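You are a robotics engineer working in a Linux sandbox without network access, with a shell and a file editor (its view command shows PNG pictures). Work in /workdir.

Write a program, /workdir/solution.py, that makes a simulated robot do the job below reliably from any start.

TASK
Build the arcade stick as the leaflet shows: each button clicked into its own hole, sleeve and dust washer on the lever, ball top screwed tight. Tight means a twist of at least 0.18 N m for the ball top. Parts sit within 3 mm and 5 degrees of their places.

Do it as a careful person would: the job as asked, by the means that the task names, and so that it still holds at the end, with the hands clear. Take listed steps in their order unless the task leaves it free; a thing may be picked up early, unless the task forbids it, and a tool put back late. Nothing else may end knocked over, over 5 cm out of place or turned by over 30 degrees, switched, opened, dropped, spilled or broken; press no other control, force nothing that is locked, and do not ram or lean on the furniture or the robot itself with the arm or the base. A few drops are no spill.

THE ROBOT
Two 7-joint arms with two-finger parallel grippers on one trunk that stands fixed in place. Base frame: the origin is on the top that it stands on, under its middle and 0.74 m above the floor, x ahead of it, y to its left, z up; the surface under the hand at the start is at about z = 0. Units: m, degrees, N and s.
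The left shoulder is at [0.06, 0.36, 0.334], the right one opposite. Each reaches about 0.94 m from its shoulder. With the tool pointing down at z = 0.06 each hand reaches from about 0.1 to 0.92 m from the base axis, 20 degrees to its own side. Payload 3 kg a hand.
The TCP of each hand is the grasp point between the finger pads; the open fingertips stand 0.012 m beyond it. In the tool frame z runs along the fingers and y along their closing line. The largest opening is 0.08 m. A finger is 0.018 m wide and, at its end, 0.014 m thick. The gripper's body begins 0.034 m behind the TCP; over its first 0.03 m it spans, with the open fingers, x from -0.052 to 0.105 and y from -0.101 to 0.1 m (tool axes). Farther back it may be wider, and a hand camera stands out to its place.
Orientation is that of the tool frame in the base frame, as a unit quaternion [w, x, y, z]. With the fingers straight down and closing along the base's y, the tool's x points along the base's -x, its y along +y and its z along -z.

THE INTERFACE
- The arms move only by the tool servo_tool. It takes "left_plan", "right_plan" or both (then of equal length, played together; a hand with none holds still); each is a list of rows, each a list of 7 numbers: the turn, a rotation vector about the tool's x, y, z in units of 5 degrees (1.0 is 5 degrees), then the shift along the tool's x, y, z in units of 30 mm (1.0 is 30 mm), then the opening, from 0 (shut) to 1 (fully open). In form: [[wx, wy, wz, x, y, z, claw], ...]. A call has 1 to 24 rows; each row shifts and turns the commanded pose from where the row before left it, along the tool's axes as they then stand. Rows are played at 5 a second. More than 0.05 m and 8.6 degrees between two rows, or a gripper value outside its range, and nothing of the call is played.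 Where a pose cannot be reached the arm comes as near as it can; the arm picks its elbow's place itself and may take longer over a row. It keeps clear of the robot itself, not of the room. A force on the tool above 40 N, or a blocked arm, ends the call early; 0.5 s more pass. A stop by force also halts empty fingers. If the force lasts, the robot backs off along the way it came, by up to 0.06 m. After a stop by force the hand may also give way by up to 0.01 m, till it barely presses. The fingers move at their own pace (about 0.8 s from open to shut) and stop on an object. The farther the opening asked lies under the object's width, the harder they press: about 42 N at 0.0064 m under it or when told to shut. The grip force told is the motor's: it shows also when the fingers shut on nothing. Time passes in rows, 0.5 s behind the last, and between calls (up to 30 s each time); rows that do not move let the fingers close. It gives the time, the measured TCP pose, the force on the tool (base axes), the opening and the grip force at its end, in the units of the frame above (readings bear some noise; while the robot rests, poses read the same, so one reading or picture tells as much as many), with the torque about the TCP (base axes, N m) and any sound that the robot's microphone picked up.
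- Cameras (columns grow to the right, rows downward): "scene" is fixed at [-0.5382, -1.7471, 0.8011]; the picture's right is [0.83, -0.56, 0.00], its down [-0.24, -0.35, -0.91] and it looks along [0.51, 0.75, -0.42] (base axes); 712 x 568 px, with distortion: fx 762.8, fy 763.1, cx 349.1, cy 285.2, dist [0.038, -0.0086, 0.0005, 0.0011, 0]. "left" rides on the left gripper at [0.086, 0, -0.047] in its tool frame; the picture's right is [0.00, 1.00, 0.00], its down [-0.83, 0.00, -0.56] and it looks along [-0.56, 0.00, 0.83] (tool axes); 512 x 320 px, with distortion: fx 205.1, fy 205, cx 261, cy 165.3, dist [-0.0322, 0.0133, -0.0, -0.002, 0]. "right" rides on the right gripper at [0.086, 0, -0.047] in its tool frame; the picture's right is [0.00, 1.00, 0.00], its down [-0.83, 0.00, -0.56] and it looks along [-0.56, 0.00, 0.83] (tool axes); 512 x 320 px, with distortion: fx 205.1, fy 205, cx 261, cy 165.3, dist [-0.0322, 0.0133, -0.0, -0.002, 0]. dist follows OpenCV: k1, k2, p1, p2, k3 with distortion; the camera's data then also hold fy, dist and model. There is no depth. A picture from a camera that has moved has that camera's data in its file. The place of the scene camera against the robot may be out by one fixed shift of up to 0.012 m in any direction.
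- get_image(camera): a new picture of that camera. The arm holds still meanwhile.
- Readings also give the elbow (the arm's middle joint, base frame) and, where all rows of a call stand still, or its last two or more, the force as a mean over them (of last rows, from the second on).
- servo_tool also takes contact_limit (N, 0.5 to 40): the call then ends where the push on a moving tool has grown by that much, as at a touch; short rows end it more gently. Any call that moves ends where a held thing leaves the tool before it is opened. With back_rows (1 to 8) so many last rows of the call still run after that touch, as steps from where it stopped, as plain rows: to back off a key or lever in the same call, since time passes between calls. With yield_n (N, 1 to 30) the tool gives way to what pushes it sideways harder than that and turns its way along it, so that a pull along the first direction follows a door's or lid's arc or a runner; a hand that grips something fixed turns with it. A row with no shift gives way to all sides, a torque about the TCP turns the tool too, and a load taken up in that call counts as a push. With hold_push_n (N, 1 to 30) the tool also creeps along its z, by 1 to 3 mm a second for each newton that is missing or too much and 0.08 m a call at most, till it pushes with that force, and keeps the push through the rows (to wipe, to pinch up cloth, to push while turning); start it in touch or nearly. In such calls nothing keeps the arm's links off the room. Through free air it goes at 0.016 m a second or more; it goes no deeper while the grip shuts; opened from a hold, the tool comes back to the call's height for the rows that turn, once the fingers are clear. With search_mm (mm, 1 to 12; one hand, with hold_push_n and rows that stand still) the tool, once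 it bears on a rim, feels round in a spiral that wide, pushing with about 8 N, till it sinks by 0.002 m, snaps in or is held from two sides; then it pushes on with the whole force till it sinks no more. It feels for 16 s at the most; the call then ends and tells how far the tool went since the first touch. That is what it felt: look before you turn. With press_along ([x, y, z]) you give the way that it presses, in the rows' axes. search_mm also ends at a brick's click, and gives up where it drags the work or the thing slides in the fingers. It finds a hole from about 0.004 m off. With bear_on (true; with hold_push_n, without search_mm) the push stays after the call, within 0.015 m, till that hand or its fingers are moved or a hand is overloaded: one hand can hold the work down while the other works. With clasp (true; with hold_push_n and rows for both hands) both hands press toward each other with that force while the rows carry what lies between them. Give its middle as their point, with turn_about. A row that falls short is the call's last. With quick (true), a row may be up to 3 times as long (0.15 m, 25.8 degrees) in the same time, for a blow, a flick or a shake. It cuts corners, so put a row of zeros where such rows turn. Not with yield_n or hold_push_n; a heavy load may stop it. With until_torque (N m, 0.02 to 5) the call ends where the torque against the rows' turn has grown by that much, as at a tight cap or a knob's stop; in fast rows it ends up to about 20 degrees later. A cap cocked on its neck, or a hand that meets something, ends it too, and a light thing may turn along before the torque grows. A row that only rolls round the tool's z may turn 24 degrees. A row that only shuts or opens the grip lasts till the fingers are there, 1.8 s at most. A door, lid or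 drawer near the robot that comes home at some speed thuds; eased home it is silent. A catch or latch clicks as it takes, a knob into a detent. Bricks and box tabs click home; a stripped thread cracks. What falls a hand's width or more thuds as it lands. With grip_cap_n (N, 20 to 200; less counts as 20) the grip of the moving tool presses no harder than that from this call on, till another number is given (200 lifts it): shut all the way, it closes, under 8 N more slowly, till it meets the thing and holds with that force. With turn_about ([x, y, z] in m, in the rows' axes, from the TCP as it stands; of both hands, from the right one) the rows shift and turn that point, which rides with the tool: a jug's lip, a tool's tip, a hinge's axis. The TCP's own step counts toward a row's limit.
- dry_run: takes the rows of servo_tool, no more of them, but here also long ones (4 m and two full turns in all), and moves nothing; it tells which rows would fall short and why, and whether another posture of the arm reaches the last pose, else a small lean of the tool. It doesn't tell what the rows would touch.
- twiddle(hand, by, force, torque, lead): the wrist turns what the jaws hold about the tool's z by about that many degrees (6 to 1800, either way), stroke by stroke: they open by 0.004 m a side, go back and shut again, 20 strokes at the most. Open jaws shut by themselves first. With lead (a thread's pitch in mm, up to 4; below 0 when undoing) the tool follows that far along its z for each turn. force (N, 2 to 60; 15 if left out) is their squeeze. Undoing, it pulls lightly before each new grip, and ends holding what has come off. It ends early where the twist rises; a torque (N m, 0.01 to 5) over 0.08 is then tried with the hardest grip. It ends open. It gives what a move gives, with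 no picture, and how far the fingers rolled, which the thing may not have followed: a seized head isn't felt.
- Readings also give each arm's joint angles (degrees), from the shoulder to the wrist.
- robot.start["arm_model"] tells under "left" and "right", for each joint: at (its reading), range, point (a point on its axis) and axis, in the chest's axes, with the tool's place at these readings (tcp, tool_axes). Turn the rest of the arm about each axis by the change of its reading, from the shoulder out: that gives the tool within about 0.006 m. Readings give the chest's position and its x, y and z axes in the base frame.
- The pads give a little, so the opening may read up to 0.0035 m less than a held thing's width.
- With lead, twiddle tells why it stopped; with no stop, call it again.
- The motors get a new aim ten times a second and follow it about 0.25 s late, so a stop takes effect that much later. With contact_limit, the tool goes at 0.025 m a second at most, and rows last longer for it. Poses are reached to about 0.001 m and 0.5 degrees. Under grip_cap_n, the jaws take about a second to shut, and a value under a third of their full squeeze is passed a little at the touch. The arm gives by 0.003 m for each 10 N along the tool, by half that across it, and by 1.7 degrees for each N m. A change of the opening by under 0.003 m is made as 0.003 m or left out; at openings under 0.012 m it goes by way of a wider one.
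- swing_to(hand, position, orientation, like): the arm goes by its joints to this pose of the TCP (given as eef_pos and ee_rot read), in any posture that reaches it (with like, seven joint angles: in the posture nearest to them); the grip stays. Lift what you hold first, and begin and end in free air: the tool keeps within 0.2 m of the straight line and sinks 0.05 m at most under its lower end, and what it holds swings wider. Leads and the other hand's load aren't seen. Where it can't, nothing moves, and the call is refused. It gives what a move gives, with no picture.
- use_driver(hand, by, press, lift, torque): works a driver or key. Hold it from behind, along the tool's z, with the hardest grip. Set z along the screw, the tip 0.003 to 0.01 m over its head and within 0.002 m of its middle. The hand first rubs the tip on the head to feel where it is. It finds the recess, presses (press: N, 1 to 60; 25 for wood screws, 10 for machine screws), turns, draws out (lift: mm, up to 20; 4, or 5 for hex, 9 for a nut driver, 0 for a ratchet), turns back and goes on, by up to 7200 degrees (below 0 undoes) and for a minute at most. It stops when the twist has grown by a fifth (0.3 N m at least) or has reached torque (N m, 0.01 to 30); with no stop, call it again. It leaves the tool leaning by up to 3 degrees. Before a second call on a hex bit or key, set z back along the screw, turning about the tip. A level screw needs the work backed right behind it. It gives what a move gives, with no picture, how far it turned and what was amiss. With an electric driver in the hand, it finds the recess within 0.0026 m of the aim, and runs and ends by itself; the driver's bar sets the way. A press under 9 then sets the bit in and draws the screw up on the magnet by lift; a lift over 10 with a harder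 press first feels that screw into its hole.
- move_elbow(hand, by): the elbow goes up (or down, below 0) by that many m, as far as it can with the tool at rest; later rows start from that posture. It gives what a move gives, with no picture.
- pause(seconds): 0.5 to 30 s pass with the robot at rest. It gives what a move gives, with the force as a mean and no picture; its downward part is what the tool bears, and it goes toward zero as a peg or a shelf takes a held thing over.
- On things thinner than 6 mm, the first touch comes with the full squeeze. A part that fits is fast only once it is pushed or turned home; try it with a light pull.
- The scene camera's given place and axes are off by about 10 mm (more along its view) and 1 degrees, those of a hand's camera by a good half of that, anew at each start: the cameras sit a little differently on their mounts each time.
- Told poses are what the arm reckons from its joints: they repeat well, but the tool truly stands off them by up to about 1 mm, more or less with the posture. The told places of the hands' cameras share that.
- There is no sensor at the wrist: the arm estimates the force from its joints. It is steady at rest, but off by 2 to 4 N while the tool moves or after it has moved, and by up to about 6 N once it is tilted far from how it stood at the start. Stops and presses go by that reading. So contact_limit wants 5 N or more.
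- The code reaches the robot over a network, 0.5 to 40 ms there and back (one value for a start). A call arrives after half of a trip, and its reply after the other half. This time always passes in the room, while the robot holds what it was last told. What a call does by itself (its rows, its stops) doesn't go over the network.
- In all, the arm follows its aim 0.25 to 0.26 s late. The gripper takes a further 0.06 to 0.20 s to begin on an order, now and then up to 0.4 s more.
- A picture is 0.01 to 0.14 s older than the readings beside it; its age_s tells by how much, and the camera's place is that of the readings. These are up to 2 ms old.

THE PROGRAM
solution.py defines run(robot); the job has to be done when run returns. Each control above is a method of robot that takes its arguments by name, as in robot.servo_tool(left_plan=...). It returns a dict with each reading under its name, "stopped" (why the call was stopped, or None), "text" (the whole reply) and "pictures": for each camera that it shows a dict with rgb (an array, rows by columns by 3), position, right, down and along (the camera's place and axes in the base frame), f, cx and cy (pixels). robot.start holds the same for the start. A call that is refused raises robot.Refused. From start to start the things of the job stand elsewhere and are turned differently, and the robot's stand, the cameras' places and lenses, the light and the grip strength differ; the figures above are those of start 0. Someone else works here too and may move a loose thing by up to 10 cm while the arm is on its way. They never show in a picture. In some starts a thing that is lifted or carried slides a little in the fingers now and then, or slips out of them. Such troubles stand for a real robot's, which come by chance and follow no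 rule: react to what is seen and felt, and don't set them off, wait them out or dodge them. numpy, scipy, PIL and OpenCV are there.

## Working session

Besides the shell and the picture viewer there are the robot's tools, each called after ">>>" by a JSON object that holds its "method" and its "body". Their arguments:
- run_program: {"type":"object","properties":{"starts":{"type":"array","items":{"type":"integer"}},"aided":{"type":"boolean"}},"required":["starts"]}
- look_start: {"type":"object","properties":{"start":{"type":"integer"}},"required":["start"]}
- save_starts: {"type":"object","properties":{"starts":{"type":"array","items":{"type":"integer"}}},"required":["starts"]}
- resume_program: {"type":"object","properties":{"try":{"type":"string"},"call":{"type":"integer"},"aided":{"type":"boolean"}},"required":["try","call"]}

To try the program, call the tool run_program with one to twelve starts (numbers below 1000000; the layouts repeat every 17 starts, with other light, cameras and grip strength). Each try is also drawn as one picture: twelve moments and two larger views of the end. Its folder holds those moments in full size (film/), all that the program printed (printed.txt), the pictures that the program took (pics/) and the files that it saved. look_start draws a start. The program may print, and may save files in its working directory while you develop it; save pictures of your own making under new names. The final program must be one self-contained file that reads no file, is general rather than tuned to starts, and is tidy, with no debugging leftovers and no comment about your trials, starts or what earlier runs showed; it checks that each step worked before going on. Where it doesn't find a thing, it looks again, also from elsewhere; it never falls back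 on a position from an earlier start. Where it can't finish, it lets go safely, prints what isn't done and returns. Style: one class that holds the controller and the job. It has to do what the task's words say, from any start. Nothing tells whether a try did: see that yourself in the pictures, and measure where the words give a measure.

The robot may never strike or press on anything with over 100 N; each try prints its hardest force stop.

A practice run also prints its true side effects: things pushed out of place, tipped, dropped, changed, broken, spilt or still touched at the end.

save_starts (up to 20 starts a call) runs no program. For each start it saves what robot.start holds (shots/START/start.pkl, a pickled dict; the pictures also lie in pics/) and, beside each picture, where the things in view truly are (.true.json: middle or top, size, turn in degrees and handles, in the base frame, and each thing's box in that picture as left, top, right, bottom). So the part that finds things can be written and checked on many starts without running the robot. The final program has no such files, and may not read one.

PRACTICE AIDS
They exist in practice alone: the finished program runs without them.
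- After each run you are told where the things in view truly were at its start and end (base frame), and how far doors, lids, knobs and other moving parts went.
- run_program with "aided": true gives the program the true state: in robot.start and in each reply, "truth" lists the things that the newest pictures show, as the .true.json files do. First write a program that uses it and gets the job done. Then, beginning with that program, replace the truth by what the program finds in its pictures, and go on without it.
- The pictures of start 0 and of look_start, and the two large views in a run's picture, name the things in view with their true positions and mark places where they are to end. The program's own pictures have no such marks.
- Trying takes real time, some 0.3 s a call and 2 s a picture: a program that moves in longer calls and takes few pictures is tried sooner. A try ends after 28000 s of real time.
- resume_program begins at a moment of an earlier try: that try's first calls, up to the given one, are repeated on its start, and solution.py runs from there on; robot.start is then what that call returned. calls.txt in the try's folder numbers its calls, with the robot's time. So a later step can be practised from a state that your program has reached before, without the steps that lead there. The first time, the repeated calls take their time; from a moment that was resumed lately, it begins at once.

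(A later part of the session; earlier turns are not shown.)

```bash
cd /workdir && cat src/4_see.py src/5_case.py src/6_room.py src/7_parts.py
```

```text
    # Pictures

    def picture(self, hand):
        shot = self.act("get_image", camera=hand)["pictures"][hand]
        told = pose(shot["position"])
        told[:3, :3] = np.transpose([shot["right"], shot["down"], shot["along"]])
        lens = np.array([[shot["f"], 0, shot["cx"]], [0, shot.get("fy", shot["f"]), shot["cy"]],
                         [0, 0, 1]])
        return self.develop(SimpleNamespace(
            hand=hand, rgb=np.asarray(shot["rgb"]), told=told, lens=lens,
            distortion=np.array(shot.get("dist", np.zeros(5)), float), tool=self.tool(hand),
            width=self.width(hand), joints={side: self.joints(side) for side in HANDS}))

    def develop(self, view):
        """Balances the colours on the grey fingers and adds the maps that the searches need."""
        fingers = [(0.009, side * (view.width / 2 + y), z)
                   for side in (-1, 1) for y, z in ((0.013, -0.017), (0.016, -0.024))]
        greys = sample(blur(view.rgb, 2), self.pixels(view, carry(view.tool, [fingers])))[0]
        white = self.white.setdefault(view.hand, np.median(greys, 0))
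        view.image = view.rgb * (white.mean() / white)
        view.hue, view.saturation, value = cv2.split(
            cv2.cvtColor(blur(view.image, 0.7), cv2.COLOR_RGB2HSV))
        view.value = value / view.image.mean()
        view.like = cache(lambda name: self.likeness(view, name))
        view.smooth = blur(view.image, 0.6)
        grey = view.image.mean(2)
        view.lines = blur(grey, 0.6) - blur(grey, 1.2)
        view.robot = np.zeros(grey.shape, np.float32)
        for hand in HANDS:
            own = hand == view.hand
            centres, radii = self.balls(hand, view.joints[hand][None], view.width if own else OPENING,
                                        np.zeros((0, 4)))
            for centre, radius in zip(carry(np.linalg.inv(self.eye(view)), centres[0]), radii):
                if centre[2] > 0.4 * length(centre) + radius:
                    rim = centre + radius * circle(12) @ facing(centre)[:3, :3].T
                    cv2.fillConvexPoly(view.robot, project(view, rim).round().astype(np.int32), 1)
        return view

    def eye(self, view, mount=None):
        return view.told @ nudged(np.eye(4), self.mount[view.hand] if mount is None else mount)

    def pixels(self, view, points):
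        return project(view, carry(np.linalg.inv(self.eye(view)), points))

    def shown(self, view, pixels):
        """Whether pixels lie in the picture and off the robot."""
        inside = ((pixels > 2) & (pixels < np.array(view.rgb.shape[1::-1]) - 3)).all(-1)
        column, row = np.moveaxis((pixels * inside[..., None]).round().astype(int), -1, 0)
        return inside & (view.robot[row, column] == 0)

    def gather(self, views, points, images):
        """The mean of the images at each point, over the views that see it, and how many do."""
        total, count = 0, 0
        for view, image in zip(views, images):
            pixels = self.pixels(view, points)
            seen = self.shown(view, pixels) & ~self.hidden(view, points)
            total, count = total + sample(image, pixels) * seen, count + seen
        return total / np.maximum(count, 1), count

    def hidden(self, view, points):
        """Whether the panel or a leaflet lies between the camera and each point."""
        behind = np.zeros(np.shape(points)[:-1], bool)
        plates = [] if self.case is None else [(shifted(self.case, -0.003 * UP), CASE)]
        for plate, halves in plates + [(leaflet, LEAFLET) for leaflet in self.leaflets]:
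            eye, ends = (carry(np.linalg.inv(plate), ends) for ends in (self.eye(view)[:3, 3], points))
            beyond = ends[..., 2:] / eye[2]
            crossing = (ends - eye * beyond) / np.maximum(1 - beyond, 1)
            behind |= (beyond[..., 0] < 0) & (np.abs(crossing) < halves + 0.002).all(-1)
        return behind

    def spot(self, views, name, halves, height):
        """The pose of the level rectangle that is most like the named thing, and its score."""
        points = lattice(np.arange(-0.15, 0.85, 0.005), np.arange(-1.1, 0.7, 0.005), height)
        like = self.gather(views, points, [view.like(name) for view in views])[0]
        patch, scores = lattice(*[np.arange(-36, 37) * 0.005] * 2, 0), []
        for yaw in range(0, 180, 5):
            beyond = (np.abs(carry(pose(yaw=-yaw), patch)) - halves)[..., :2].max(-1)
            inside, around = beyond < 0, (beyond >= 0) & (beyond < 0.02)
            scores.append(cv2.filter2D(like, -1, inside / inside.sum() - around / around.sum()))
        turn, x, y = np.unravel_index(np.argmax(scores), np.shape(scores))
        return pose(points[x, y], 5 * turn), np.max(scores)

    def align(self, views, place, marks, give, reaches, state=None):
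        """Fits a state so that a thing's marks fall on what the pictures show.

        place(state, view) is the thing's pose in the camera's frame. marks(view, that pose) lists
        groups of (points, tangents, respond), where respond(rows of pixels across the marks) peaks
        at the mark and passes 1 if that is plain. give is how far each entry of the state may
        plausibly be from zero. Returns the state and each view's share of marks that are met.
        """
        state = np.zeros(len(give)) if state is None else np.array(state)

        def match(view, reach):
            thing, steps, found = place(state, view), np.arange(-reach, reach + 0.01, 0.125), []
            for points, tangents, respond in marks(view, thing):
                pixels = project(view, carry(thing, points))
                across = unit(project(view, carry(thing, points + 1e-4 * tangents)) - pixels)
                across = across @ [[0, -1], [1, 0]]
                response = respond(pixels[:, None] + steps[:, None] * across[:, None])
                peak = (response * (1 - 0.25 * (steps / reach) ** 2 * (reach > 2))).argmax(1)
                plain = (response.max(1) > 1) & (peak > 0) & (peak < len(steps) - 1)
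                lines = np.c_[points, across, (pixels * across).sum(1) + steps[peak], plain]
                hidden = self.hidden(view, carry(self.eye(view) @ thing, points))
                found.append(lines[self.shown(view, pixels) & ~hidden])
            return np.concatenate(found)

        def misses(trial):
            return [(project(view, carry(place(trial, view), lines[:, :3])) * lines[:, 3:5]).sum(1)
                    - lines[:, 5] for view, lines in zip(views, matches)]

        for reach in reaches:
            matches = [match(view, reach) for view in views]
            plain = np.concatenate(matches)[:, 6]
            for scale in (reach, reach / 3, reach / 5):
                miss = np.concatenate(misses(state))
                slopes = np.array([np.concatenate(misses(state + 1e-3 * step)) - miss
                                   for step in np.diag(give)]) * 1e3
                weighted = slopes * plain / (1 + (miss / scale) ** 2)
                state -= give * np.linalg.solve(weighted @ slopes.T + np.eye(len(give)),
                                                weighted @ miss + state / give)
        self.last = matches, misses(state)
        return state, np.array([(lines[:, 6] / (1 + (miss / 0.4 / reach) ** 4)).sum() / max(len(miss), 12)
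                                for lines, miss in zip(matches, misses(state))])

    def blocked(self, tools, target, but=None):
        """For each pose of a tool, whether something stands between its camera and the target."""
        lenses = carry(np.asarray(tools), [LENS])
        sights = target + np.linspace(0.15, 0.95, 17)[:, None] * (lenses - target)
        return prism_distance(sights, self.obstacles(but)).min((1, 2)) < 0.008

    def look(self, hand, target, distance, yaw=0, tilt=LENS_TILT, name=None):
        """Takes a picture of the target from a new place, as near to that side as the arm can."""
        options = list(product((0, 20, -20, 45, -45, 75, -75, 120, -120, 180),
                               (0, -15, 15, -30, 30), (0, 0.05, 0.12)))
        tools = []
        for turn, nod, back in options:
            tool = hand_pose((0, 0, 0), yaw + turn, tilt + nod)
            aim = tool @ pose(LENS, 0, -LENS_TILT) @ [0.08 * distance, 0, distance + back, 1]
            tools.append(shifted(tool, target - aim[:3]))
        tools = np.array(tools)
        self.park(OTHER[hand])
        costs, joints = self.rate(hand, tools[:, None], self.obstacles(), None, self.load[hand])
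        costs += np.abs(options) @ [1 / 40, 1 / 25, 10] + length(joints - self.joints(hand)) / 200
        costs += 4 * ramp(length(carry(tools - self.tool(hand), [LENS])[:, 0]), 0.1, 0.03)
        costs += 0 if name is None else 5 * self.blocked(tools, target, name)
        if not np.isfinite(costs.min()):
            raise RuntimeError(f"the {hand} camera can't be brought there")
        self.swing(hand, joints[costs.argmin()])
        return self.picture(hand)

    # Finding the case

    def case_marks(self, view, case):
        """The white rings on the panel, as far as no mounted part hides them."""
        spokes = np.tile(circle(40), (len(RINGS), 1))
        rings = np.repeat(RINGS, 40, 0)
        points = rings * [1, 1, 0] + rings[:, 2:] * spokes
        sight = np.linalg.inv(case)[:3, 3] - points
        free = np.ones(len(points), bool)
        for name, (radius, height) in product(HOLES, ((0.0175, 0.0035), (0.013, 0.009))):
            if name in self.done:
                free &= length((points + sight * height / sight[:, 2:])[:, :2] - HOLES[name]) > radius
        return [(points[free], np.cross(UP, spokes[free]),
                 lambda pixels: sample(view.lines, pixels) / 2.5)]

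    def fit_case(self, view, guess, give, reaches):
        """The case's pose near the guess, or None if the picture doesn't bear it out."""
        state, met = self.align(
            [view], lambda state, _: np.linalg.inv(self.eye(view)) @ nudged(guess, state),
            self.case_marks, give * np.array([1, 1, 1, FIXED, FIXED, 5]), reaches)
        return nudged(guess, state) if met[0] > 0.5 else None

    def sight_case(self, view):
        """The case's pose as this one picture has it, or None."""
        guess = self.spot([view], "case", CASE - 0.008, PANEL)[0]
        lines = blur(np.clip(view.lines, -3, 8), 0.8)
        shifts = lattice(*[np.arange(-0.024, 0.025, 0.002)] * 2, 0).reshape(-1, 1, 3)
        best = -np.inf
        for flip, turn, rise in product((0, 180), np.arange(-6, 7, 1.5), (-0.008, 0, 0.008)):
            trial = guess @ pose(rise * UP, flip + turn)
            points = self.case_marks(view, np.linalg.inv(self.eye(view)) @ trial)[0][0][::2]
            pixels = self.pixels(view, carry(trial, points) + shifts)
            scores = (sample(lines, pixels) * self.shown(view, pixels)).mean(1)
            if scores.max() > best:
                best, case = scores.max(), shifted(trial, shifts[scores.argmax(), 0])
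        return self.fit_case(view, case, 0.01, (3, 2, 1.5))

    def calibrate(self, views, sightings):
        """Finds how a camera sits on its mount, and the case, from several views of the case."""
        def place(state, view):
            return np.linalg.inv(self.eye(view, state[:6])) @ nudged(case, state[6:])

        case = shifted(sightings[-1], (PANEL - sightings[-1][2, 3]) * UP)
        give = np.array([0.008] * 3 + [0.01] * 3 + [0.02, 0.02, 2e-4, FIXED, FIXED, 0.05])
        slopes = np.concatenate([np.c_[
            view.told[:3, :3], np.cross(view.told[:3, :3].T, case[:3, 3] - view.told[:3, 3]).T,
            -np.eye(3), np.zeros((3, 3))] for view in views]) * give / 0.001
        gaps = np.concatenate([case[:3, 3] - seen[:3, 3] for seen in sightings]) / 0.001
        state = give * np.linalg.solve(slopes.T @ slopes + np.eye(12), slopes.T @ gaps)
        state, met = self.align(views, place, self.case_marks, give, (3, 2, 1.5), state)
        return state[:6], nudged(case, state[6:]), met

    # Finding what is in the way

    def leaflet_marks(self, view, _):
        """The rim of a white leaflet."""
        def respond(pixels):
            half = 4 * (pixels[:, 1:2] - pixels[:, :1])
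            step = sample(paper, pixels - 1.5 * half) - sample(paper, pixels + 1.5 * half)
            return 25 * np.minimum(step, sample(paper, pixels - 3 * half)
                                   - sample(paper, pixels + 6 * half))

        paper = blur(view.image[..., 2] / view.image.mean(), 0.5)
        corners = np.array([(1, 1, 0), (1, -1, 0), (-1, -1, 0), (-1, 1, 0), (1, 1, 0)]) * LEAFLET
        rim = np.linspace(corners[:-1], corners[1:], 22)[1:-1].reshape(-1, 3)
        return [(rim, np.tile(unit(np.diff(corners, axis=0)), (20, 1)), respond)]

    def find_leaflets(self, views):
        """The poses of the leaflets that face the robot."""
        def place(state, view):
            return np.linalg.inv(self.eye(view)) @ nudged(plate, state)

        cell, rises = 0.004, np.linspace(-1, 1, 9)
        xs, ys = np.arange(0.2, 0.8, cell), np.arange(-1.5, 0.8, cell)
        height = -LEAFLET[0] * np.sin(np.radians(LEAFLET_PITCH))
        papers = [cv2.morphologyEx(blur(view.image[..., 2] / view.image.mean(), 0.5),
                                   cv2.MORPH_CLOSE, np.ones((3, 3))) for view in views]
        slopes = np.zeros((len(rises), 2, len(xs), len(ys)))
        for slope, rise in zip(slopes, rises):
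            count = 0.5
            for view, paper in zip(views, papers):
                pixels = self.pixels(view, lattice(xs, ys, height * (1 + rise)))
                seen = self.shown(view, pixels)
                slope += np.clip(np.gradient(blur(sample(paper, pixels), 0.8)), -0.05, 0.05) * seen
                count = count + seen
            slope /= 0.05 * count
        marks = [(k, side, 1, -side) for k in range(len(rises)) for side in (-1, 1)] + [
            (k, side, 0, -rises[k]) for k in (0, -1) for side in np.linspace(-0.9, 0.9, 10)]
        yaws = np.arange(-20, 21, 2)
        scores = np.zeros((len(yaws), len(xs), len(ys)))
        for (score, yaw), (k, side, axis, sign) in product(zip(scores, yaws), marks):
            offset = carry(pose(yaw=yaw, pitch=LEAFLET_PITCH), LEAFLET * (rises[k], side, 0))[:2]
            score += sign * np.roll(slopes[k, axis], -np.round(offset / cell).astype(int), (0, 1))
        leaflets = []
        while scores.max() > 0.37 * len(marks):
            turn, x, y = np.unravel_index(scores.argmax(), scores.shape)
            plate = pose((xs[x], ys[y], height), yaws[turn], LEAFLET_PITCH)
            state, _ = self.align(views, place, self.leaflet_marks,
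                                  np.array([0.01, 0.01, FIXED, FIXED, FIXED, 0.03]), (4, 2))
            leaflets.append(nudged(plate, state))
            scores[..., np.abs(ys - ys[y]) < 2 * LEAFLET[1] - 0.02] = 0
        return leaflets

    def map_room(self, views):
        """Replaces the first, cautious idea of the room by what the views show."""
        self.leaflets = self.find_leaflets(views)
        self.scenery = []
        for plate in self.leaflets:
            prop = plate @ pose(pitch=-LEAFLET_PITCH) @ pose((0.06, 0, -plate[2, 3]))
            self.scenery += [prism(plate, LEAFLET), prism(prop, (0.06, 0.15, plate[2, 3] + 0.01))]
        points = lattice(np.arange(0.2, WALLS[0], 0.005), np.arange(-1, WALLS[1], 0.005), 0)
        bare, _ = self.gather(views, points, [view.like("table") for view in views])
        known = [prism(self.case, CASE)] + [
            prism(plate @ pose(pitch=-LEAFLET_PITCH) @ pose((0.2, 0, 0)), (0.28, LEAFLET[1], 1))
            for plate in self.leaflets] + self.find_block(views)
        self.bare = points[::6, ::6][cv2.erode(bare, np.ones((13, 13)))[::6, ::6] > 0.7]
        strange = (bare < 0.25) & (prism_distance(points, known).min(-1) > 0.01)
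        strange = cv2.morphologyEx(strange.astype(np.uint8), cv2.MORPH_OPEN, np.ones((11, 11)))
        for first in range(0, len(points), 8):
            band = strange[first:first + 8]
            for y, x, across, deep, _ in cv2.connectedComponentsWithStats(band)[2][1:]:
                near, far = points[first + x, y], points[first + x + deep - 1, y + across - 1]
                height = np.interp(far[0], (0.55, 0.63), (0.07, 0.29))
                self.scenery.append(prism(pose((near + far) / 2), (far - near) / 2 + (0.003, 0.003, height)))

    def find_block(self, views):
        """Notes where the peg block stands, if the views show it."""
        middle, score = self.spot(views, "block", BLOCK, BLOCK[2])
        self.block = [prism(shifted(middle, -BLOCK[2] * UP), BLOCK)] + [
            prism(middle @ pose((x, 0, 0)), (0.008, 0.008, 0.017), 0.008) for x in (-0.07, 0.07)]
        self.block *= bool(score > 0.3)
        return self.block

    # Finding the parts

    def likeness(self, view, name):
        """For each pixel, from 0 to 1, how well it has the colour of the named thing."""
        if name in COLOURS:
            hue, spread, least = COLOURS[name]
            off = ((view.hue - hue + 180) % 360 - 180) / spread
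            return (np.clip(1 - off ** 4, 0, 1) * ramp(view.saturation, least, least + 0.14)
                    * ramp(view.value, 0.1, 0.2))
        if name == "table":
            most = np.where(np.abs(view.hue - 36) < 12, 0.55, 0.15)
            return (view.saturation < most) * ramp(view.value, 0.6, 0.8)
        grey = ramp(view.saturation, 0.26, 0.14)
        return grey * (ramp(view.value, 0.3, 0.6) if name == "white" else ramp(view.value, 1.3, 0.9))

    def part_marks(self, name, view, part):
        """A part's outline against its background."""
        def respond(pixels):
            half = 4 * (pixels[:, 1:2] - pixels[:, :1])
            pixels = pixels - self.bias * half
            inner, outer = (sample(view.smooth, pixels + k * half) for k in (-1, 1))
            contrast = length(inner - outer) / (length(inner + outer).mean(1)[:, None] + 100)
            crest = contrast >= np.maximum(np.roll(contrast, 1, 1), np.roll(contrast, -1, 1))
            within = np.max([sample(like, pixels - k * half) for k in (3, 7)], 0)
            return 100 * contrast * crest * (0.15 + within) * (1 - 0.8 * sample(like, pixels + 4 * half))

        like, points = view.like(name), surface(name)
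        sunk = self.hidden(view, carry(self.eye(view) @ part, points) - 0.003 * UP)
        points = points if sunk.mean() > 0.9 else points[~sunk]
        flat = project(view, carry(part, points))
        flat = (flat - flat.mean(0)) @ np.linalg.inv(np.linalg.cholesky(np.cov(flat.T) + 1e-6 * np.eye(2))).T
        sector = (np.arctan2(flat[:, 1], flat[:, 0]) * 20 / np.pi % 40).astype(int)
        order = np.argsort(sector + length(flat) / 100)
        points = points[order[np.diff(sector[order], append=99) > 0]]
        return [(points, unit(np.roll(points, -1, 0) - np.roll(points, 1, 0)), respond)]

    def fit_part(self, name, views, guess, give, reaches=(5, 3, 2, 1.5)):
        """A part's pose near the guess, and how well each view bears it out.

        give is how far it may be shifted along its own axes and turned about them.
        """
        def moved(state):
            return guess @ nudged(np.eye(4), state)

        state, met = self.align(
            views, lambda state, view: np.linalg.inv(self.eye(view)) @ moved(state),
            lambda view, part: self.part_marks(name, view, part),
            np.maximum(np.r_[give, np.zeros(6 - len(give))], FIXED), reaches)
        return moved(state), met

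    def candidates(self, name, views):
        """The likeliest places of a loose part, best first: blobs of its colour and size."""
        shape, sizes = SHAPES[name], 2.5 * 1.4 ** np.arange(8)
        blobs = []
        for view in views:
            like = view.like(name)
            if name in ("white", "washer"):
                like = like * (ramp(view.value, 0.5, 1.7) if name == "white" else ramp(view.value, 0.1, 0.35))
            rows, columns = np.indices(like.shape)
            sights = np.stack([columns, rows, np.ones_like(rows)], -1) @ np.linalg.inv(view.lens).T
            eye = self.eye(view)
            size = (shape.size * view.lens[0, 0] * np.maximum(-sights @ eye[2, :3], 0.1)
                    / (eye[2, 3] - 0.03) * np.sqrt(length(sights)))
            steps = np.clip(np.log(size / sizes[0]) / np.log(1.4), 0, len(sizes) - 1).round()
            blob = np.zeros_like(like)
            for step in np.unique(steps).astype(int):
                soft = blur(like, 0.3 * sizes[step])
                around = np.sort([np.roll(soft, offset, (0, 1)) for offset in
                                  (1.7 * sizes[step] * circle(8)[:, :2]).round().astype(int)], 0)
                blob += (steps == step) * (blur(like, 0.6 * sizes[step]) - around[5:].mean(0))
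            blobs.append(np.maximum(blob, 0))
        points = lattice(np.arange(-0.05, WALLS[0], 0.004), np.arange(-1, WALLS[1], 0.004), 0)
        from_case = prism_distance(points + 0.01 * UP, [prism(self.case, CASE)])[..., 0]
        layers = [points + (height + PANEL * (from_case < 0))[..., None] * UP
                  for height in (0.004, 0.016, 0.026)]
        scores = np.array([mean * count / (count + 1.0) for mean, count in
                           (self.gather(views, layer, blobs) for layer in layers)])
        scores *= ramp(from_case, 0.8, 0.25) * (prism_distance(points, self.scenery).min(-1) > -0.01)
        if name == "sleeve" and "ball" in self.parts:
            scores *= length((points - self.parts["ball"][:3, 3])[..., :2]) > 0.022
        found = []
        while len(found) < 3 and scores.max() > 0.05:
            layer, x, y = np.unravel_index(scores.argmax(), scores.shape)
            found.append(layers[layer][x, y])
            scores[:, length(points - points[x, y]) < 0.04] = 0
        return found
```

```bash
cd /workdir && cat src/8_survey.py
```

```text
    # Looking round

    def find_case(self):
        """Looks for the case from above, first where it was last seen."""
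        places = [(0.33, y, 0) for y in (-0.3, 0.05, -0.6, 0.35, -0.15)]
        if self.case is not None:
            places.insert(0, self.case[:3, 3])
        for place in places:
            hand = self.hand_for(place)
            case = self.sight_case(self.look(hand, place, 0.28 if place[2] else 0.5, 0, 30))
            if case is not None:
                self.case = shifted(case, (PANEL - case[2, 3]) * UP)
                return
        raise RuntimeError("the case can't be found")

    def sweep(self, hand):
        """Wide views of the table on this hand's side of the case."""
        side = 1 if hand == "left" else -1
        y = self.case[1, 3] + 0.2 * side
        return [self.look(hand, (x, y, 0), distance, yaw * side, tilt) for x, distance, yaw, tilt
                in ((0.25, 0.42, 0, 34), (0.48, 0.5, 0, 10), (0.48, 0.48, -90, 34))]

    def tour(self, hand):
        """Calibrates a hand's camera on the case; returns the wide views taken on the way."""
        for _ in range(4):
            wide = self.sweep(hand)
            near = [self.look(hand, self.case[:3, 3], 0.26, yaw, tilt)
                    for yaw, tilt in ((-70, 10), (0, 30), (70, 10), (0, -5))]
            sightings = [(view, self.sight_case(view)) for view in wide + near]
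            sightings = [(view, case) for view, case in sightings if case is not None]
            if len(sightings) >= 4:
                mount, case, met = self.calibrate(*zip(*sightings))
                if met.min() > 0.4:
                    self.mount[hand], self.case = mount, case
                    return wide
            self.find_case()
        raise RuntimeError(f"the {hand} camera doesn't show the case plainly")

    def survey(self):
        """Finds the case, how the cameras sit, what is in the way and where the parts are."""
        for hand in HANDS:
            tool = self.tool(hand)
            self.move(hand, shifted(tool, max(0.4 - tool[2, 3], 0.01) * UP))
        self.find_case()
        views = self.tour("right") + self.tour("left")
        self.map_room(views)
        self.spot_parts(views)

    def spot_parts(self, views):
        """Notes for each loose part where the views suggest that it is."""
        for name in reversed([name for name in SHAPES if name not in self.done]):
            self.hints[name] = self.candidates(name, views)
            self.parts.pop(name, None)
            if self.hints[name]:
                self.parts[name] = self.fit_part(name, views, pose(self.hints[name][0]),
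                                                 [0.01] * 3 + [FIXED] * 3, (4, 2, 1.5))[0]

    def hand_for(self, place, whim=0.0):
        """The hand that is at ease at a place; one that is already at work is preferred."""
        def unease(hand):
            reach = length((place - self.shoulder[hand])[:2])
            return (np.interp(reach, (0.13, 0.25, 0.45, 0.65, 0.95), (0.7, 0.15, 0, 0.15, 0.7))
                    + 0.1 * self.parked(hand) + whim * self.random.random())

        return min(HANDS, key=unease) if self.held is None else self.held.hand

    def locate(self, name):
        """Finds a part's pose from close by, searching the table if it isn't where it was."""
        for attempt in range(3):
            known = [self.parts.pop(name)[:3, 3]] if name in self.parts else []
            for place in known + self.hints.pop(name, []):
                hand = self.hand_for(place, 0.2 * attempt)
                yaw = bearing(place - self.shoulder[hand]) + self.random.uniform(-20, 20)
                views = [self.look(hand, place, 0.2, yaw + turn, 2, name) for turn in (-55, 55)]
                part = self.recognise(name, views, place)
                if part is None:
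                    continue
                self.parts[name] = part
                if name == "ball":
                    views += [self.look(hand, part[:3, 3], 0.2, yaw + turn, tilt, name)
                              for turn, tilt in ((130, -10), (0, 80), (-130, -10))]
                    self.parts[name] = self.find_bore(part, views)
                return
            self.spot_parts(self.sweep("right") + self.sweep("left"))
        raise RuntimeError("it can't be found")

    def support(self, place):
        """The height of what lies under a place."""
        tops = [prism(shifted(self.case, -PANEL * UP), CASE)] + self.block[:1]
        return max([0] + [top[14] for top in tops if prism_distance(place * [1, 1, 0], [top]) < 0])

    def recognise(self, name, views, expected):
        """A part's pose in close views, or None. It is tried in each way that it can lie."""
        shape, best, score = SHAPES[name], None, 0.5
        places = [expected] + self.candidates(name, views)
        for (tilt, height), place in product(shape.rests + ((0, shape.seat),), places):
            floor, lying = self.support(place), 0 < tilt < 180
            if (tilt, height) not in shape.rests and floor < 0.9 * PANEL:
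                continue
            for yaw in range(0, 360, 45 if lying else 360):
                part = pose((*place[:2], floor + height), yaw, tilt)
                part, met = self.fit_part(name, views, part, [*level(part, 0.01) + 0.002, 0.5 * lying,
                                                              0.05 * lying], (9, 5, 3, 2, 1.5))
                if not lying and abs(part[2, 3] - floor - height) < 0.003:
                    part[2, 3] = floor + height
                    part, met = self.fit_part(name, views, part, level(part, 0.01), (2, 1.5))
                merit = met.mean() - 0.08 * bool(tilt) - ramp(abs(part[2, 3] - floor - height), 0.003, 0.05)
                if merit > score:
                    best, score = part, merit
                if score > 0.75:
                    return best
        return best

    def find_bore(self, ball, views):
        """The ball's pose with its foot at the dark bore; unseen, that is taken to be underneath."""
        spokes = unit(self.random.normal(size=(90, 90, 3)))
        points = ball[:3, 3] + BALL.foot * spokes
        dark, seen = 0, 0.3
        for view in views:
            red = blur(view.image[..., 0], 0.5) + 10
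            hollow = blur(1 - red / cv2.morphologyEx(red, cv2.MORPH_CLOSE, np.ones((11, 11))), 0.8)
            pixels = self.pixels(view, points)
            weight = self.shown(view, pixels) * ramp(
                (spokes * unit(self.eye(view)[:3, 3] - points)).sum(-1), 0.2, 0.6)
            dark, seen = dark + weight * sample(hollow, pixels), seen + weight
        scores = (dark / seen).ravel()
        self.bore = scores.max()
        if scores.max() > 0.25:
            self.balked = 0
            return facing(-spokes.reshape(-1, 3)[scores.argmax()], ball[:3, 3])
        if self.balked > 1:
            self.balked = 1
            return pose(ball[:3, 3], self.random.uniform(0, 360), 90)
        return ball
```

```bash
cd /workdir && cat src/9_job.py
```

```text
    # Planning

    def seat(self, name):
        """A part's pose in the finished stick."""
        return self.case @ pose((*HOLES.get(name, LEVER), SHAPES[name].seat))

    def choose(self, hand, ways, name, opening, extra=0):
        """The plan for the best of these ways; those near a way that has failed are shunned."""
        ways, obstacles = np.array(ways), self.obstacles(but=name)
        extra = extra + np.zeros(len(ways))
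        for tried in self.tried:
            apart = length(((ways[:, -1] - tried.way[-1]) * [1.5, 1.5, 4, 60]).reshape(-1, 16))
            extra += 6 * np.exp(-apart ** 2) * (tried.hand == hand)
        gaps = self.room(carry(ways[:, -1], HAND_BALLS[:, :3]), obstacles) - HAND_BALLS[:, 3]
        least = extra + cramp(gaps.min(1))
        likely = np.argsort(least)[:np.clip(np.isfinite(least).sum(), 1, 150)]
        costs, joints = self.rate(hand, ways[likely], obstacles, opening)
        costs += extra[likely] + length(joints - self.joints(hand)) / 400
        best = costs.argmin()
        return SimpleNamespace(hand=hand, cost=costs[best], way=ways[likely[best]], joints=joints[best])

    def plan_grasp(self, hand, name, tilts, grips):
        """The best way down to a loose part, to hold it at one of these points of the tool."""
        shape, part = SHAPES[name], self.parts[name]
        target, axis = carry(part, shape.hold * UP), part[:3, 2]
        tools = np.array([hand_pose(target, bearing(axis) + yaw, tilt) @ pose(-grip)
                          for yaw, tilt, grip in product(range(0, 360, 10), tilts, grips)])
        extra = (length(tools[:, :3, 3] - target) / 0.01) ** 3
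        lowest = carry(tools, [(-0.009, 0, FINGERTIP), (0.009, 0, FINGERTIP)])[..., 2].min(1)
        tools[:, 2, 3] += np.maximum(self.support(part[:3, 3]) + 0.002 - lowest, 0)
        lifted = shifted(tools, 0.025 * UP)
        ways = np.stack([lifted @ pose(-0.025 * UP), lifted, tools], 1)
        extra += lean(-tools[:, :3, 2]) / 30 + 10 * np.abs(tools[:, :3, 1] @ axis)
        extra += lean(-axis @ tools[:, :3, :3]) / 3 * (lean(axis) > 15)
        extra += 4 * self.blocked(ways[:, 0], part[:3, 3], name)
        return self.choose(hand, ways, name, 2 * shape.radius + GAPE, extra)

    def plan_insertion(self, hand, name, held=None):
        """The best way to bring a part to its seat that is held like this, or squarely."""
        shape = SHAPES[name]
        held = pose((GROOVE + shape.hold) * UP, 0, 180) if held is None else held
        ways = [[self.seat(name) @ pose(rise * UP, yaw) @ np.linalg.inv(held)
                 for rise in (shape.entry + 0.02, shape.drop)] for yaw in range(0, 360, 10)]
        slant = lean(-held[:3, 2])
        if name == "ball":
            ways = [way + [way[-1] @ pose(yaw=turn) for turn in range(25, STROKE + 1, 25)] for way in ways]
            return self.choose(hand, ways, name, shape.release, 0 if slant < 3 else np.inf)
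        ways += [[above, shifted(below, rise * UP)] for rise in (0.004, 0.008) for above, below in ways]
        return self.choose(hand, ways, name, shape.release, slant / 10 + np.repeat((0, 1.5, 5), 36))

    def plan_staging(self, name):
        """The best way to stand the held part on a free spot, or at least to turn it toward that."""
        shape = SHAPES[name]
        reach = length((self.bare[:, None] - list(self.shoulder.values()))[..., :2])
        room = prism_distance(self.bare + 0.02 * UP, self.stand + self.obstacles(but=name)).min(1)
        strain = (((reach - 0.5) / 0.25) ** 4).sum(1) + 8 * ramp(room, 0.09, 0.02) ** 2
        ways, extra = [], []
        for tilt in (0, -10, 10, -30, 30, -60, 60, -95, 95):
            depth = -carry(pose(pitch=tilt), surface(name))[:, 2].min()
            for spot, yaw in product(np.argsort(strain)[:8], range(0, 360, 30)):
                tool = pose(self.bare[spot] + depth * UP, yaw, tilt) @ np.linalg.inv(self.held.part)
                tool[2, 3] = max(tool[2, 3], FINGERTIP + 0.004)
                ways.append([shifted(tool, 0.05 * UP), tool])
                extra.append(strain[spot] + abs(tilt) / 4)
        return self.choose(self.held.hand, ways, name, shape.release, np.array(extra))

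    def plan_taking(self, name):
        """The grasp from which a part gets most easily to its seat."""
        easiest = cheapest(self.plan_insertion(hand, name) for hand in HANDS).cost
        plans, fallen = [], lean(self.parts[name][:3, 2]) > 15
        for tilt in TILTS:
            for hand in HANDS:
                plan = self.plan_grasp(hand, name, [tilt], [GROOVE * UP])
                onward = np.inf
                if np.isfinite(plan.cost) and not fallen:
                    held = between_pads(SHAPES[name], plan.way[-1], self.parts[name])
                    onward = self.plan_insertion(hand, name, held).cost
                plan.rough = onward >= easiest + DETOUR
                plan.cost += DETOUR if plan.rough else onward - easiest
                plans.append(plan)
            if cheapest(plans).cost < min(abs(tilt) / 8 + 1, DETOUR):
                break
        if cheapest(plans).cost > 2.5 * DETOUR:
            for hand in HANDS:
                plan = self.plan_grasp(hand, name, TILTS, CORNERS)
                plan.rough, plan.cost = True, plan.cost + (1 + 2 * fallen) * DETOUR
                plans.append(plan)
        return cheapest(plans)

    # Handling a part

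    def approach(self, plan):
        """Brings the tool to the start of a plan's way and checks that it can go on from there."""
        if not np.isfinite(plan.cost):
            raise RuntimeError("no arm can get there")
        self.tried.append(plan)
        self.park(OTHER[plan.hand])
        self.swing(plan.hand, plan.joints)
        rows = self.rows(plan.hand, plan.way[1:], 1, 90)
        if f"{plan.hand} hand would fall short" in self.act("dry_run", **{f"{plan.hand}_plan": rows.tolist()}):
            raise RuntimeError(f"the {plan.hand} arm would fall short")

    def take(self, name):
        """Picks a loose part up."""
        shape, plan = SHAPES[name], self.plan_taking(name)
        hand, expected = plan.hand, self.parts[name]
        self.grip(hand, 2 * shape.radius + GAPE)
        self.approach(plan)
        part, met = self.fit_part(name, [self.picture(hand)], expected, level(expected, 0.002))
        if met[0] < 0.3:
            self.tried.pop()
            raise RuntimeError("it isn't where it was")
        above, lifted, grasp = shifted(plan.way, (part - expected)[:3, 3] * [1, 1, 0])
        self.parts[name] = part
        if self.glide(hand, lifted, grasp, pace=0.004, contact_limit=9):
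            raise RuntimeError("the fingers met something on their way down")
        self.move(hand, grasp, within=0.001)
        if part[2, 3] - self.support(part[:3, 3]) < 0.005:
            self.feel(hand, shifted(grasp, -0.006 * UP), 5, pace=0.0006)
        self.grip(hand, 0)
        if not self.holds(hand):
            self.grip(hand, shape.release)
            raise RuntimeError("the fingers didn't close on it")
        self.hold(hand, name, self.parts.pop(name), plan.rough)
        self.tried.pop()
        self.move(hand, lifted, above, pace=0.008)
        self.check_hold(name, self.picture(hand))

    def holds(self, hand):
        return self.width(hand) > 0.001

    def hold(self, hand, name, part, rough):
        """Notes how a part lies in a hand; a rough hold is good only for setting it down."""
        shape = SHAPES[name]
        part = between_pads(shape, self.tool(hand), part)
        rough |= not -0.005 < self.width(hand) - 2 * shape.radius < 0.001
        self.held = SimpleNamespace(hand=hand, part=part, rough=rough)
        self.load[hand] = np.array([(*carry(part, height * UP), shape.radius)
                                    for height in (0, shape.radius - shape.foot)])

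    def check_hold(self, name, view):
        """Follows a part that has slid in the fingers; returns whether it has stayed put."""
        expected = view.tool @ self.held.part
        _, stayed = self.fit_part(name, [view], expected, [0.0003] * 3, (2, 1.5))
        part, met = self.fit_part(name, [view], expected, [0.0007, 0.0005, 0.003, 0, 0.06],
                                  (14, 8, 4, 2, 1.5))
        points = surface(name)
        slid = length(carry(part, points) - carry(expected, points)).max()
        if slid < 0.002 or met[0] < stayed[0] + 0.08:
            return True
        self.hold(view.hand, name, part, self.held.rough or slid > SHAPES[name].slack)
        return False

    def check_case(self, view):
        """Follows the case; where it has been moved, the step has to begin anew."""
        case = self.fit_case(view, self.case, 0.002, (6, 3, 2, 1.5))
        if case is None:
            self.tried.clear()
            self.find_case()
            raise RuntimeError("the case isn't where it was")
        self.case = case

    def check_seat(self, name, view):
        """Checks that a picture shows a part in its place."""
        part, met = self.fit_part(name, [view], self.seat(name), [0.001, 0.001, 0.002])
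        if met[0] < 0.3 or length((part - self.seat(name))[:3, 3]) > 0.004:
            self.placed = False
            raise RuntimeError("it isn't seen in its place")

    def release(self, name):
        hand = self.held.hand
        part = self.tool(hand) @ self.held.part
        self.held, self.load[hand] = None, np.zeros((0, 4))
        self.parts[name] = pose((*part[:2, 3], self.support(part[:3, 3]) + SHAPES[name].foot))
        self.grip(hand, SHAPES[name].release)
        self.move(hand, shifted(self.tool(hand), 0.04 * UP), pace=0.01)

    def set_down(self, name):
        """Stands the held part on a free spot, to be taken anew from there."""
        plan = self.plan_staging(name)
        self.approach(plan)
        if self.feel(plan.hand, shifted(plan.way[-1], 0.008 * UP), 7, pace=0.004) < 0.002:
            self.feel(plan.hand, shifted(plan.way[-1], -0.004 * UP), 5, pace=0.0008)
        self.tried.pop()
        self.release(name)

    def insert(self, name):
        """Lowers the held part into its hole or onto the lever, and lets go of it there."""
        hand, shape = self.held.hand, SHAPES[name]
        plan = self.plan_insertion(hand, name, self.held.part)
        if plan.cost >= cheapest(self.plan_insertion(side, name) for side in HANDS).cost + 2 * DETOUR:
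            self.held.rough = True
            return
        drop = ((plan.way[1] @ self.held.part) - self.seat(name))[2, 3]
        self.approach(plan)
        view = self.picture(hand)
        self.check_case(view)
        if not self.check_hold(name, view):
            self.tried.pop()
            return
        seated = shifted(plan.way[0], (self.seat(name) - plan.way[0] @ self.held.part)[:3, 3])
        self.move(hand, shifted(seated, (shape.entry + 0.004) * UP), pace=0.006, within=0.0008)
        goal = shifted(seated, drop * UP)
        self.held.rough = True
        if self.feel(hand, goal, 8) > 0.0025:
            self.bear_down(hand, 8, 3, search_mm=4)
            if self.tool(hand)[2, 3] - goal[2, 3] > 0.0025:
                self.balked += 1
                raise RuntimeError("it doesn't go in")
        if name == "ball":
            self.start_thread(hand)
        self.tried.pop()
        self.placed = True
        self.release(name)

    def start_thread(self, hand):
        """Gives the ball top its first turn and tries with a light pull whether it has caught."""
        self.roll(hand, STROKE, hold_push_n=5)
        height = self.tool(hand)[2, 3]
        self.play(hand, [[0, 0, 0, 0, 0, -0.04, 0]] * 4)
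        if self.tool(hand)[2, 3] - height > 0.0025:
            self.balked += 1
            raise RuntimeError("the thread hasn't caught")
        self.play(hand, [[0, 0, 0, 0, 0, 0.04, 0]] * 3)
        self.turned = STROKE

    # Fastening a part

    def hover(self, name, plan, opening):
        """Brings the empty hand over a part in the case; returns the plan's way as the case is now."""
        planned = self.seat(name)
        self.grip(plan.hand, opening)
        self.approach(plan)
        self.check_case(self.picture(plan.hand))
        self.parts[name] = self.seat(name)
        return shifted(plan.way, (self.seat(name) - planned)[:3, 3])

    def press(self, name):
        """Pushes a part home with the fingertips: a button until it clicks, the washer until it is flat."""
        shape = SHAPES[name]
        top = carry(self.seat(name), shape.top * UP)
        options = list(product(range(0, 360, 15), (0, 12, -12, 24) if name in HOLES else (0,)))
        ways = [[hand_pose(top + rise * UP, yaw, tilt) @ pose(-FINGERTIP * UP) for rise in (0.045, 0)]
                for yaw, tilt in options]
        plan = cheapest(self.choose(hand, ways, name, shape.straddle,
                                    np.abs(options)[:, 1] / 8 + self.parked(hand)) for hand in HANDS)
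        hand, (above, goal) = plan.hand, self.hover(name, plan, shape.straddle)
        proud = self.feel(hand, shifted(goal, 0.005 * UP), 7, pace=0.004) + 0.005
        if proud < 0.007:
            proud = self.feel(hand, shifted(goal, -0.009 * UP), 6, pace=0.001) - 0.009
        for force in shape.push * bool(proud > -0.007):
            if "snap" not in self.sounds:
                self.bear_down(hand, force, 5)
                proud = self.tool(hand)[2, 3] - goal[2, 3]
        self.move(hand, above, pace=0.01)
        if "snap" not in self.sounds:
            self.placed = proud > 0 and name not in HOLES
            if proud > 0.002:
                raise RuntimeError("it doesn't go down")
            self.check_seat(name, self.picture(hand))

    def screw(self, name):
        """Turns the ball top, stroke by stroke, until it withstands more than the twist that is tight."""
        plan = cheapest(self.plan_insertion(hand, name) for hand in HANDS)
        hand, (above, start, *_) = plan.hand, self.hover(name, plan, BALL.release)
        if self.feel(hand, start, 9, pace=0.004) > 0.003:
            raise RuntimeError("the fingers met something on their way down")
        idle = []
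        while self.turned < 2 * THREAD:
            steps = 10 if self.turned >= THREAD else 1
            self.grip(hand, 0)
            if abs(self.width(hand) - 2 * BALL.radius) > 0.005:
                self.placed = False
                self.grip(hand, BALL.release)
                raise RuntimeError("it has left the lever")
            twists = [self.roll(hand, STROKE / steps) for _ in range(steps)]
            self.turned += STROKE
            self.grip(hand, BALL.release)
            idle += [self.roll(hand, -STROKE / steps) for _ in range(steps)]
            twist = np.mean(twists) - np.mean(idle)
            if steps > 1 and twist > 1.2 * TIGHT:
                self.move(hand, shifted(above, 0.01 * UP), pace=0.01)
                self.check_seat(name, self.picture(hand))
                print(f"The ball top is tightened with about {twist:.2f} N m.")
                return
            self.move(hand, shifted(start, -BALL.drop * min(self.turned / THREAD, 1) * UP))
        raise RuntimeError("it doesn't get tight")

    # The job

    def advance(self, name):
        """Does the next thing that a part needs; returns whether it is fast in its place now."""
        if self.placed:
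            if name == "ball":
                self.screw(name)
            elif name == "sleeve":
                place = self.seat(name)[:3, 3]
                view = self.look(self.hand_for(place), place, 0.18, 0, 0, name)
                self.check_case(view)
                self.check_seat(name, view)
            else:
                self.press(name)
            return True
        if self.held is None:
            self.locate(name)
            offset = (self.parts[name] - self.seat(name))[:3, 3]
            self.placed = length(offset[:2]) < 0.005 and offset[2] < SHAPES[name].proud
            if not self.placed:
                self.take(name)
        elif self.held.rough:
            self.set_down(name)
        else:
            self.insert(name)
        return False

    def back_off(self, name):
        """After a mishap: takes the hands up from the work and notes if the part was lost."""
        for hand in HANDS:
            if self.tool(hand)[2, 3] < 0.12:
                self.glide(hand, shifted(self.tool(hand), 0.035 * UP), pace=0.004, contact_limit=12)
        if self.held is not None:
            self.act("pause", seconds=1)
            if not self.holds(self.held.hand):
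                self.release(name)

    def install(self, name):
        self.tried, self.sounds, self.placed, self.balked = [], "", False, 0
        mishaps, amiss = 0, False
        for _ in range(40):
            try:
                if amiss:
                    amiss = False
                    self.back_off(name)
                    if mishaps % 3 == 0:
                        self.find_case()
                if self.advance(name):
                    self.done.append(name)
                    return
            except RuntimeError as trouble:
                print(f"{name}: {trouble}")
                mishaps, amiss = mishaps + 1, True
                if mishaps == 10:
                    break
        raise RuntimeError(f"gave up on the {name}")

    def build(self):
        try:
            self.survey()
            for name in SHAPES:
                self.install(name)
        except RuntimeError as trouble:
            print(f"Stopped: {trouble}")
        for hand in HANDS:
            self.park(hand)


def run(robot):
    ArcadeStickBuilder(robot).build()
```

```bash
cd /workdir && cat dev/hook.py dev/data.py dev/build.sh dev/lg.sh dev/sub.py dev/t_held.py
```

```text
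# ---------------- development hooks ----------------
import pickle as _pk, time as _tm, traceback as _tb
np.set_printoptions(suppress=True, precision=4, linewidth=220)
_log = open("log.txt", "w")
_print=print
def log(*a): _print(*a, file=_log, flush=True)
_B = ArcadeStickBuilder
_act, _pic = _B.act, _B.picture
_B.ncall = 0; _B.npic = 0
def _act2(self, control, **k):
    self.ncall += 1
    t0=_tm.time()
    try:
        r = _act(self, control, **k)
    except self.robot.Refused as e:
        self.ncall -= 1; log("  REFUSED %.1fs"%(_tm.time()-t0), control, str(e)[:200], np.round(k.get("like", 0)), np.round(k.get("position", 0), 3)); raise
    if control == "dry_run":
        if any("would fall" in a for a in r): log("  DRY", r["text"][:200])
    elif control != "get_image":
        h = k.get("hand") or ("left" if "left_plan" in k else "right")
        ex = {a: v for a, v in r.items() if not a.startswith(("left_", "right_", "chest", "left joints", "right joints")) and a not in ("time", "text", "pictures", "truth", "stops so far") and v}
        op = {a: v for a, v in k.items() if a not in ("hand", "position", "orientation", "like") and "plan" not in a}
        if control == "swing_to": op = "dq %.0f" % np.abs(self.joints(h) - k["like"]).max(), self.joints(h).round().tolist()
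        log(f"  #{self.ncall} t={r.get('time', 0):.1f} {control[:5]} {h[0]} n{len(k.get(h + '_plan', []))}", self.tool(h)[:3, 3], "w", self.width(h), "F", np.array(self.readings[h+"_ft_force"]), "T", self.readings[h + "_ft_torque"], op or "", ex or "")
    return r
def _pic2(self, hand):
    v = _pic(self, hand)
    v.truth = self.readings.get("truth"); v.n = self.npic; self.npic += 1
    v.tag = "/".join(f.name for f in _tb.extract_stack()[:-1] if f.name not in ("new", "look"))[-28:]
    d = {k: getattr(v, k) for k in ("hand", "rgb", "told", "lens", "distortion", "tool", "width", "joints", "truth", "n", "tag")}
    d["state"] = _pk.dumps({k: getattr(self, k, None) for k in ("mount", "case", "parts", "done", "scenery", "leaflets", "block", "bare", "white", "held", "load", "opening", "hints")})
    with open("views.pkl", "ab") as f: _pk.dump(d, f)
    log(f"  #{self.ncall} PIC {v.n} {hand} {v.tag}")
    return v
_B.act, _B.picture = _act2, _pic2
def _short(n): return {'shaft':'sleeve','dust':'washer','arcade':'case'}.get(n.split()[0],n.split()[0])
def tru(b,name):
    for t in b.readings.get('truth') or []:
        if _short(t['name'])==name and any(k in t['name'] for k in('button','ball','washer','sleeve','case')):
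            return f"TRUE {t['centre']} tilt {t.get('tilt')} yaw {t.get('yaw')} z {t.get('foot_top_z')}"
    return ''
def _wrap(fn,after):
    old=getattr(_B,fn)
    def new(self,*a,**k):
        t=_tm.process_time(); r=old(self,*a,**k); s=after(self,r,*a,**k)
        if s is not None: log(f"{fn} [{_tm.process_time()-t:.1f}s]",*s)
        return r
    setattr(_B,fn,new)
_wrap('fit_part',lambda s,r,n,v,g,*a,**k:(n,len(v),r[0][:3,3],'d',((r[0]-g)[:3,3]*1e3).round(1),'lean %.0f'%lean(r[0][:3,2]),'met',r[1].round(2),tru(s,n)))
_wrap('fit_case',lambda s,r,v,g,gv,*a:None if gv>.005 and r is not None else('NONE',) if r is None else (r[:3,3],'%.2f'%bearing(r[:3,0]),'d',((r-g)[:3,3]*1e3).round(1),tru(s,'case')))
_wrap('calibrate',lambda s,r,*a:(r[0],r[1][:3,3],r[2].round(2)))
_wrap('plan_taking',lambda s,r,*a:(r.hand,'rough'*bool(r.rough),'roll %.0f'%np.degrees(np.arcsin(r.way[-1][2,1])),'%.1f'%r.cost,'yaw %.0f tilt %.0f'%(bearing(r.way[-1][:3,1])-90,np.degrees(np.arcsin(r.way[-1][2,0]))),r.joints.round()))
_wrap('find_bore',lambda s,r,*a:(s.bore,r[:3,2],lean(r[:3,2]),tru(s,'ball')))
_wrap('recognise',lambda s,r,n,*a:(n,None if r is None else (r[:3,3],r[:3,2]),tru(s,n)))
_wrap('route',lambda s,r,*a:(len(r),) if len(r)>1 else None)
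def _inhand(s,r,n,v):
    t=[t for t in v.truth or [] if _short(t['name'])==n and 'plug' not in t['name'] and 'lead' not in t['name']]
    tr=(carry(np.linalg.inv(v.tool),t[0]['centre'])*1e3).round(1) if t else ''
    return n,'held',(s.held.part[:3,3]*1e3).round(1),'slant %.0f'%lean(-s.held.part[:3,2]),'true',tr,t and t[0].get('tilt'),'w',v.width,'grip',s.readings[v.hand+'_grip_force']
_wrap('check_hold',_inhand)
_print=print
def print(*a): log('SAY',*a)
_inst=_B.install
def _inst2(s,n): log('=====',n,'call',s.ncall,'pic',s.npic); _inst(s,n)
_B.install=_inst2
def run(robot):
    t0=_tm.time(); b=ArcadeStickBuilder(robot)
    try: b.build()
    except Exception: log(_tb.format_exc()); _print('EXC')
    _print('real %.0f'%(_tm.time()-t0),'done',len(b.done))
"""collects (kind,name,views,state,truth) samples from runs"""
from off import *
import re
def samples(runs):
    for run in runs:
        b,V,dev=loadrun(run); L=open(glob.glob(f'/workdir/runs/{run}')[0]+'/log.txt').read()
        marks=[(int(p),n) for n,p in re.findall(r'===== (\w+) call \d+ pic (\d+)',L)]
        k=0
        while k<len(V):
            n=([n for p,n in marks if p<=k] or [None])[-1]; tag=V[k].tag.split('/')[-1]; ks=[k]
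            kind=None
            if tag=='locate' and k+1<len(V) and V[k+1].tag==V[k].tag and V[k+1].hand==V[k].hand: ks=[k,k+1]; kind='locate'
            elif tag in('take','insert'): kind='held' if pickle.loads(V[k].state)['held'] is not None else 'take'
            elif tag in('hover','press','screw','advance'): kind='seat'
            k+=len(ks)
            t=n and partsof(things([V[j] for j in ks])).get(n)
            if kind and t: yield SimpleNamespace(run=run,kind=kind,name=n,ks=ks,b=b,get=lambda ks=ks,dev=dev:[dev(j) for j in ks],t=t,raw=[V[j] for j in ks])
def marked(b,n,v,F,size=300):
    b.align([v],lambda s,_:np.linalg.inv(b.eye(v))@F,lambda v,p:b.part_marks(n,v,p),np.array([FIXED]),(3,))
    L,m=b.last[0][0],b.last[1][0]; u=b.pixels(v,carry(F,L[:,:3])); w=b.pixels(v,carry(F,surface(n)))
    c=(w.max(0)+w.min(0))/2; half=abs(w-c).max()*1.3+2; k=size/2/half
    im=cv2.warpAffine(np.clip(v.image*1.3,0,255).astype(np.uint8),np.array([[k,0,size/2-k*c[0]],[0,k,size/2-k*c[1]]]),(size,size),flags=cv2.INTER_CUBIC)
    for p,l,e in zip(u,L,m):
        a=tuple(((p-c)*k+size/2).round().astype(int)); cv2.circle(im,a,1,(0,255,0) if l[6] else (0,0,255),-1)
        if l[6]: cv2.line(im,a,tuple(((p-e*l[3:5]-c)*k+size/2).round().astype(int)),(255,255,0))
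    return im
def sheet(T,cols=5):
    T=T+[0*T[0]]*(-len(T)%cols); cv2.imwrite('/workdir/view/a.png',np.vstack([np.hstack(T[k:k+cols]) for k in range(0,len(T),cols)])[...,::-1])
#!/bin/bash
# usage: build.sh [extra dev files]; none -> clean final program
cd /workdir; cat src/*.py "$@" > solution.py; python3 -m py_compile solution.py && wc -l solution.py
#!/bin/bash
# lg.sh RUNGLOB : compact log
f=$(ls -d /workdir/runs/$1* | tail -1)/log.txt
grep -v "swing\|PIC\|^route\|^fit_part [^ ]* [a-z]* [2-9]" $f | sed "s/stopped in row \([0-9]*\) ([a-z]* hand): the force on the tool changed by as much as was[^\"]*/TOUCH row \1/; s/  */ /g; s/'//g; s/ t=[0-9.]*//; s/ T \[[^]]*\]//; s/, press_along: \[[^]]*\]//; s/array//g" | cut -c1-${2:-220}
import os; os.chdir('/workdir')
def sub(f,a,b,n=1):
    import glob
    f=glob.glob(f'src/{f}*.py')[0] if '/' not in f else f
    s=open(f).read(); assert a in s,(f,a); open(f,'w').write(s.replace(a,b,n))
def method(f,name,new):
    """replace a whole method"""
    import glob,re
    f=glob.glob(f'src/{f}*.py')[0]; s=open(f).read()
    a=s.index(f'    def {name}('); m=re.search(r'\n(    def |    # |def )',s[a+5:]); b=a+5+m.start()+1 if m else len(s)
    open(f,'w').write(s[:a]+(new.strip('\n')+'\n\n' if new else '')+s[b:])
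from data import *
import collections
R=collections.defaultdict(list)
for s in samples(['019_start3','019_start4','022_start3','022_start4','022_start16']):
    if s.kind!='held': continue
    v,=s.get(); F=v.tool@s.b.held.part
    tr=carry(np.linalg.inv(v.tool),s.t['centre'])-carry(s.b.held.part,-.009*UP*(s.name in HOLES))
    for bias in (0,.5,1):
        s.b.bias=bias; t0=time.time()
        G,met=s.b.fit_part(s.name,[v],F,[.004,.0005,.004,.005,.15*(s.name!='ball')],(8,5,3,2))
        d=np.linalg.inv(v.tool)@G; sl=bearing(d[[2,0],2])-bearing(s.b.held.part[[2,0],2]); d=(d-s.b.held.part)[:3,3]*1e3
        if length(tr)>.003: print(s.run,s.name,bias,'true',tr*1e3,'fit',d,met)
        else: R['button' if s.name in HOLES else s.name,bias].append([*d,(sl+180)%360-180,met[0]])
print(time.time()-t0)
for k in sorted(R): a=np.array(R[k]); print(k,len(a),'mean',a.mean(0),'sd',a.std(0),'maxabs',abs(a).max(0)[:4],'minmet %.2f'%a[:,4].min())
```

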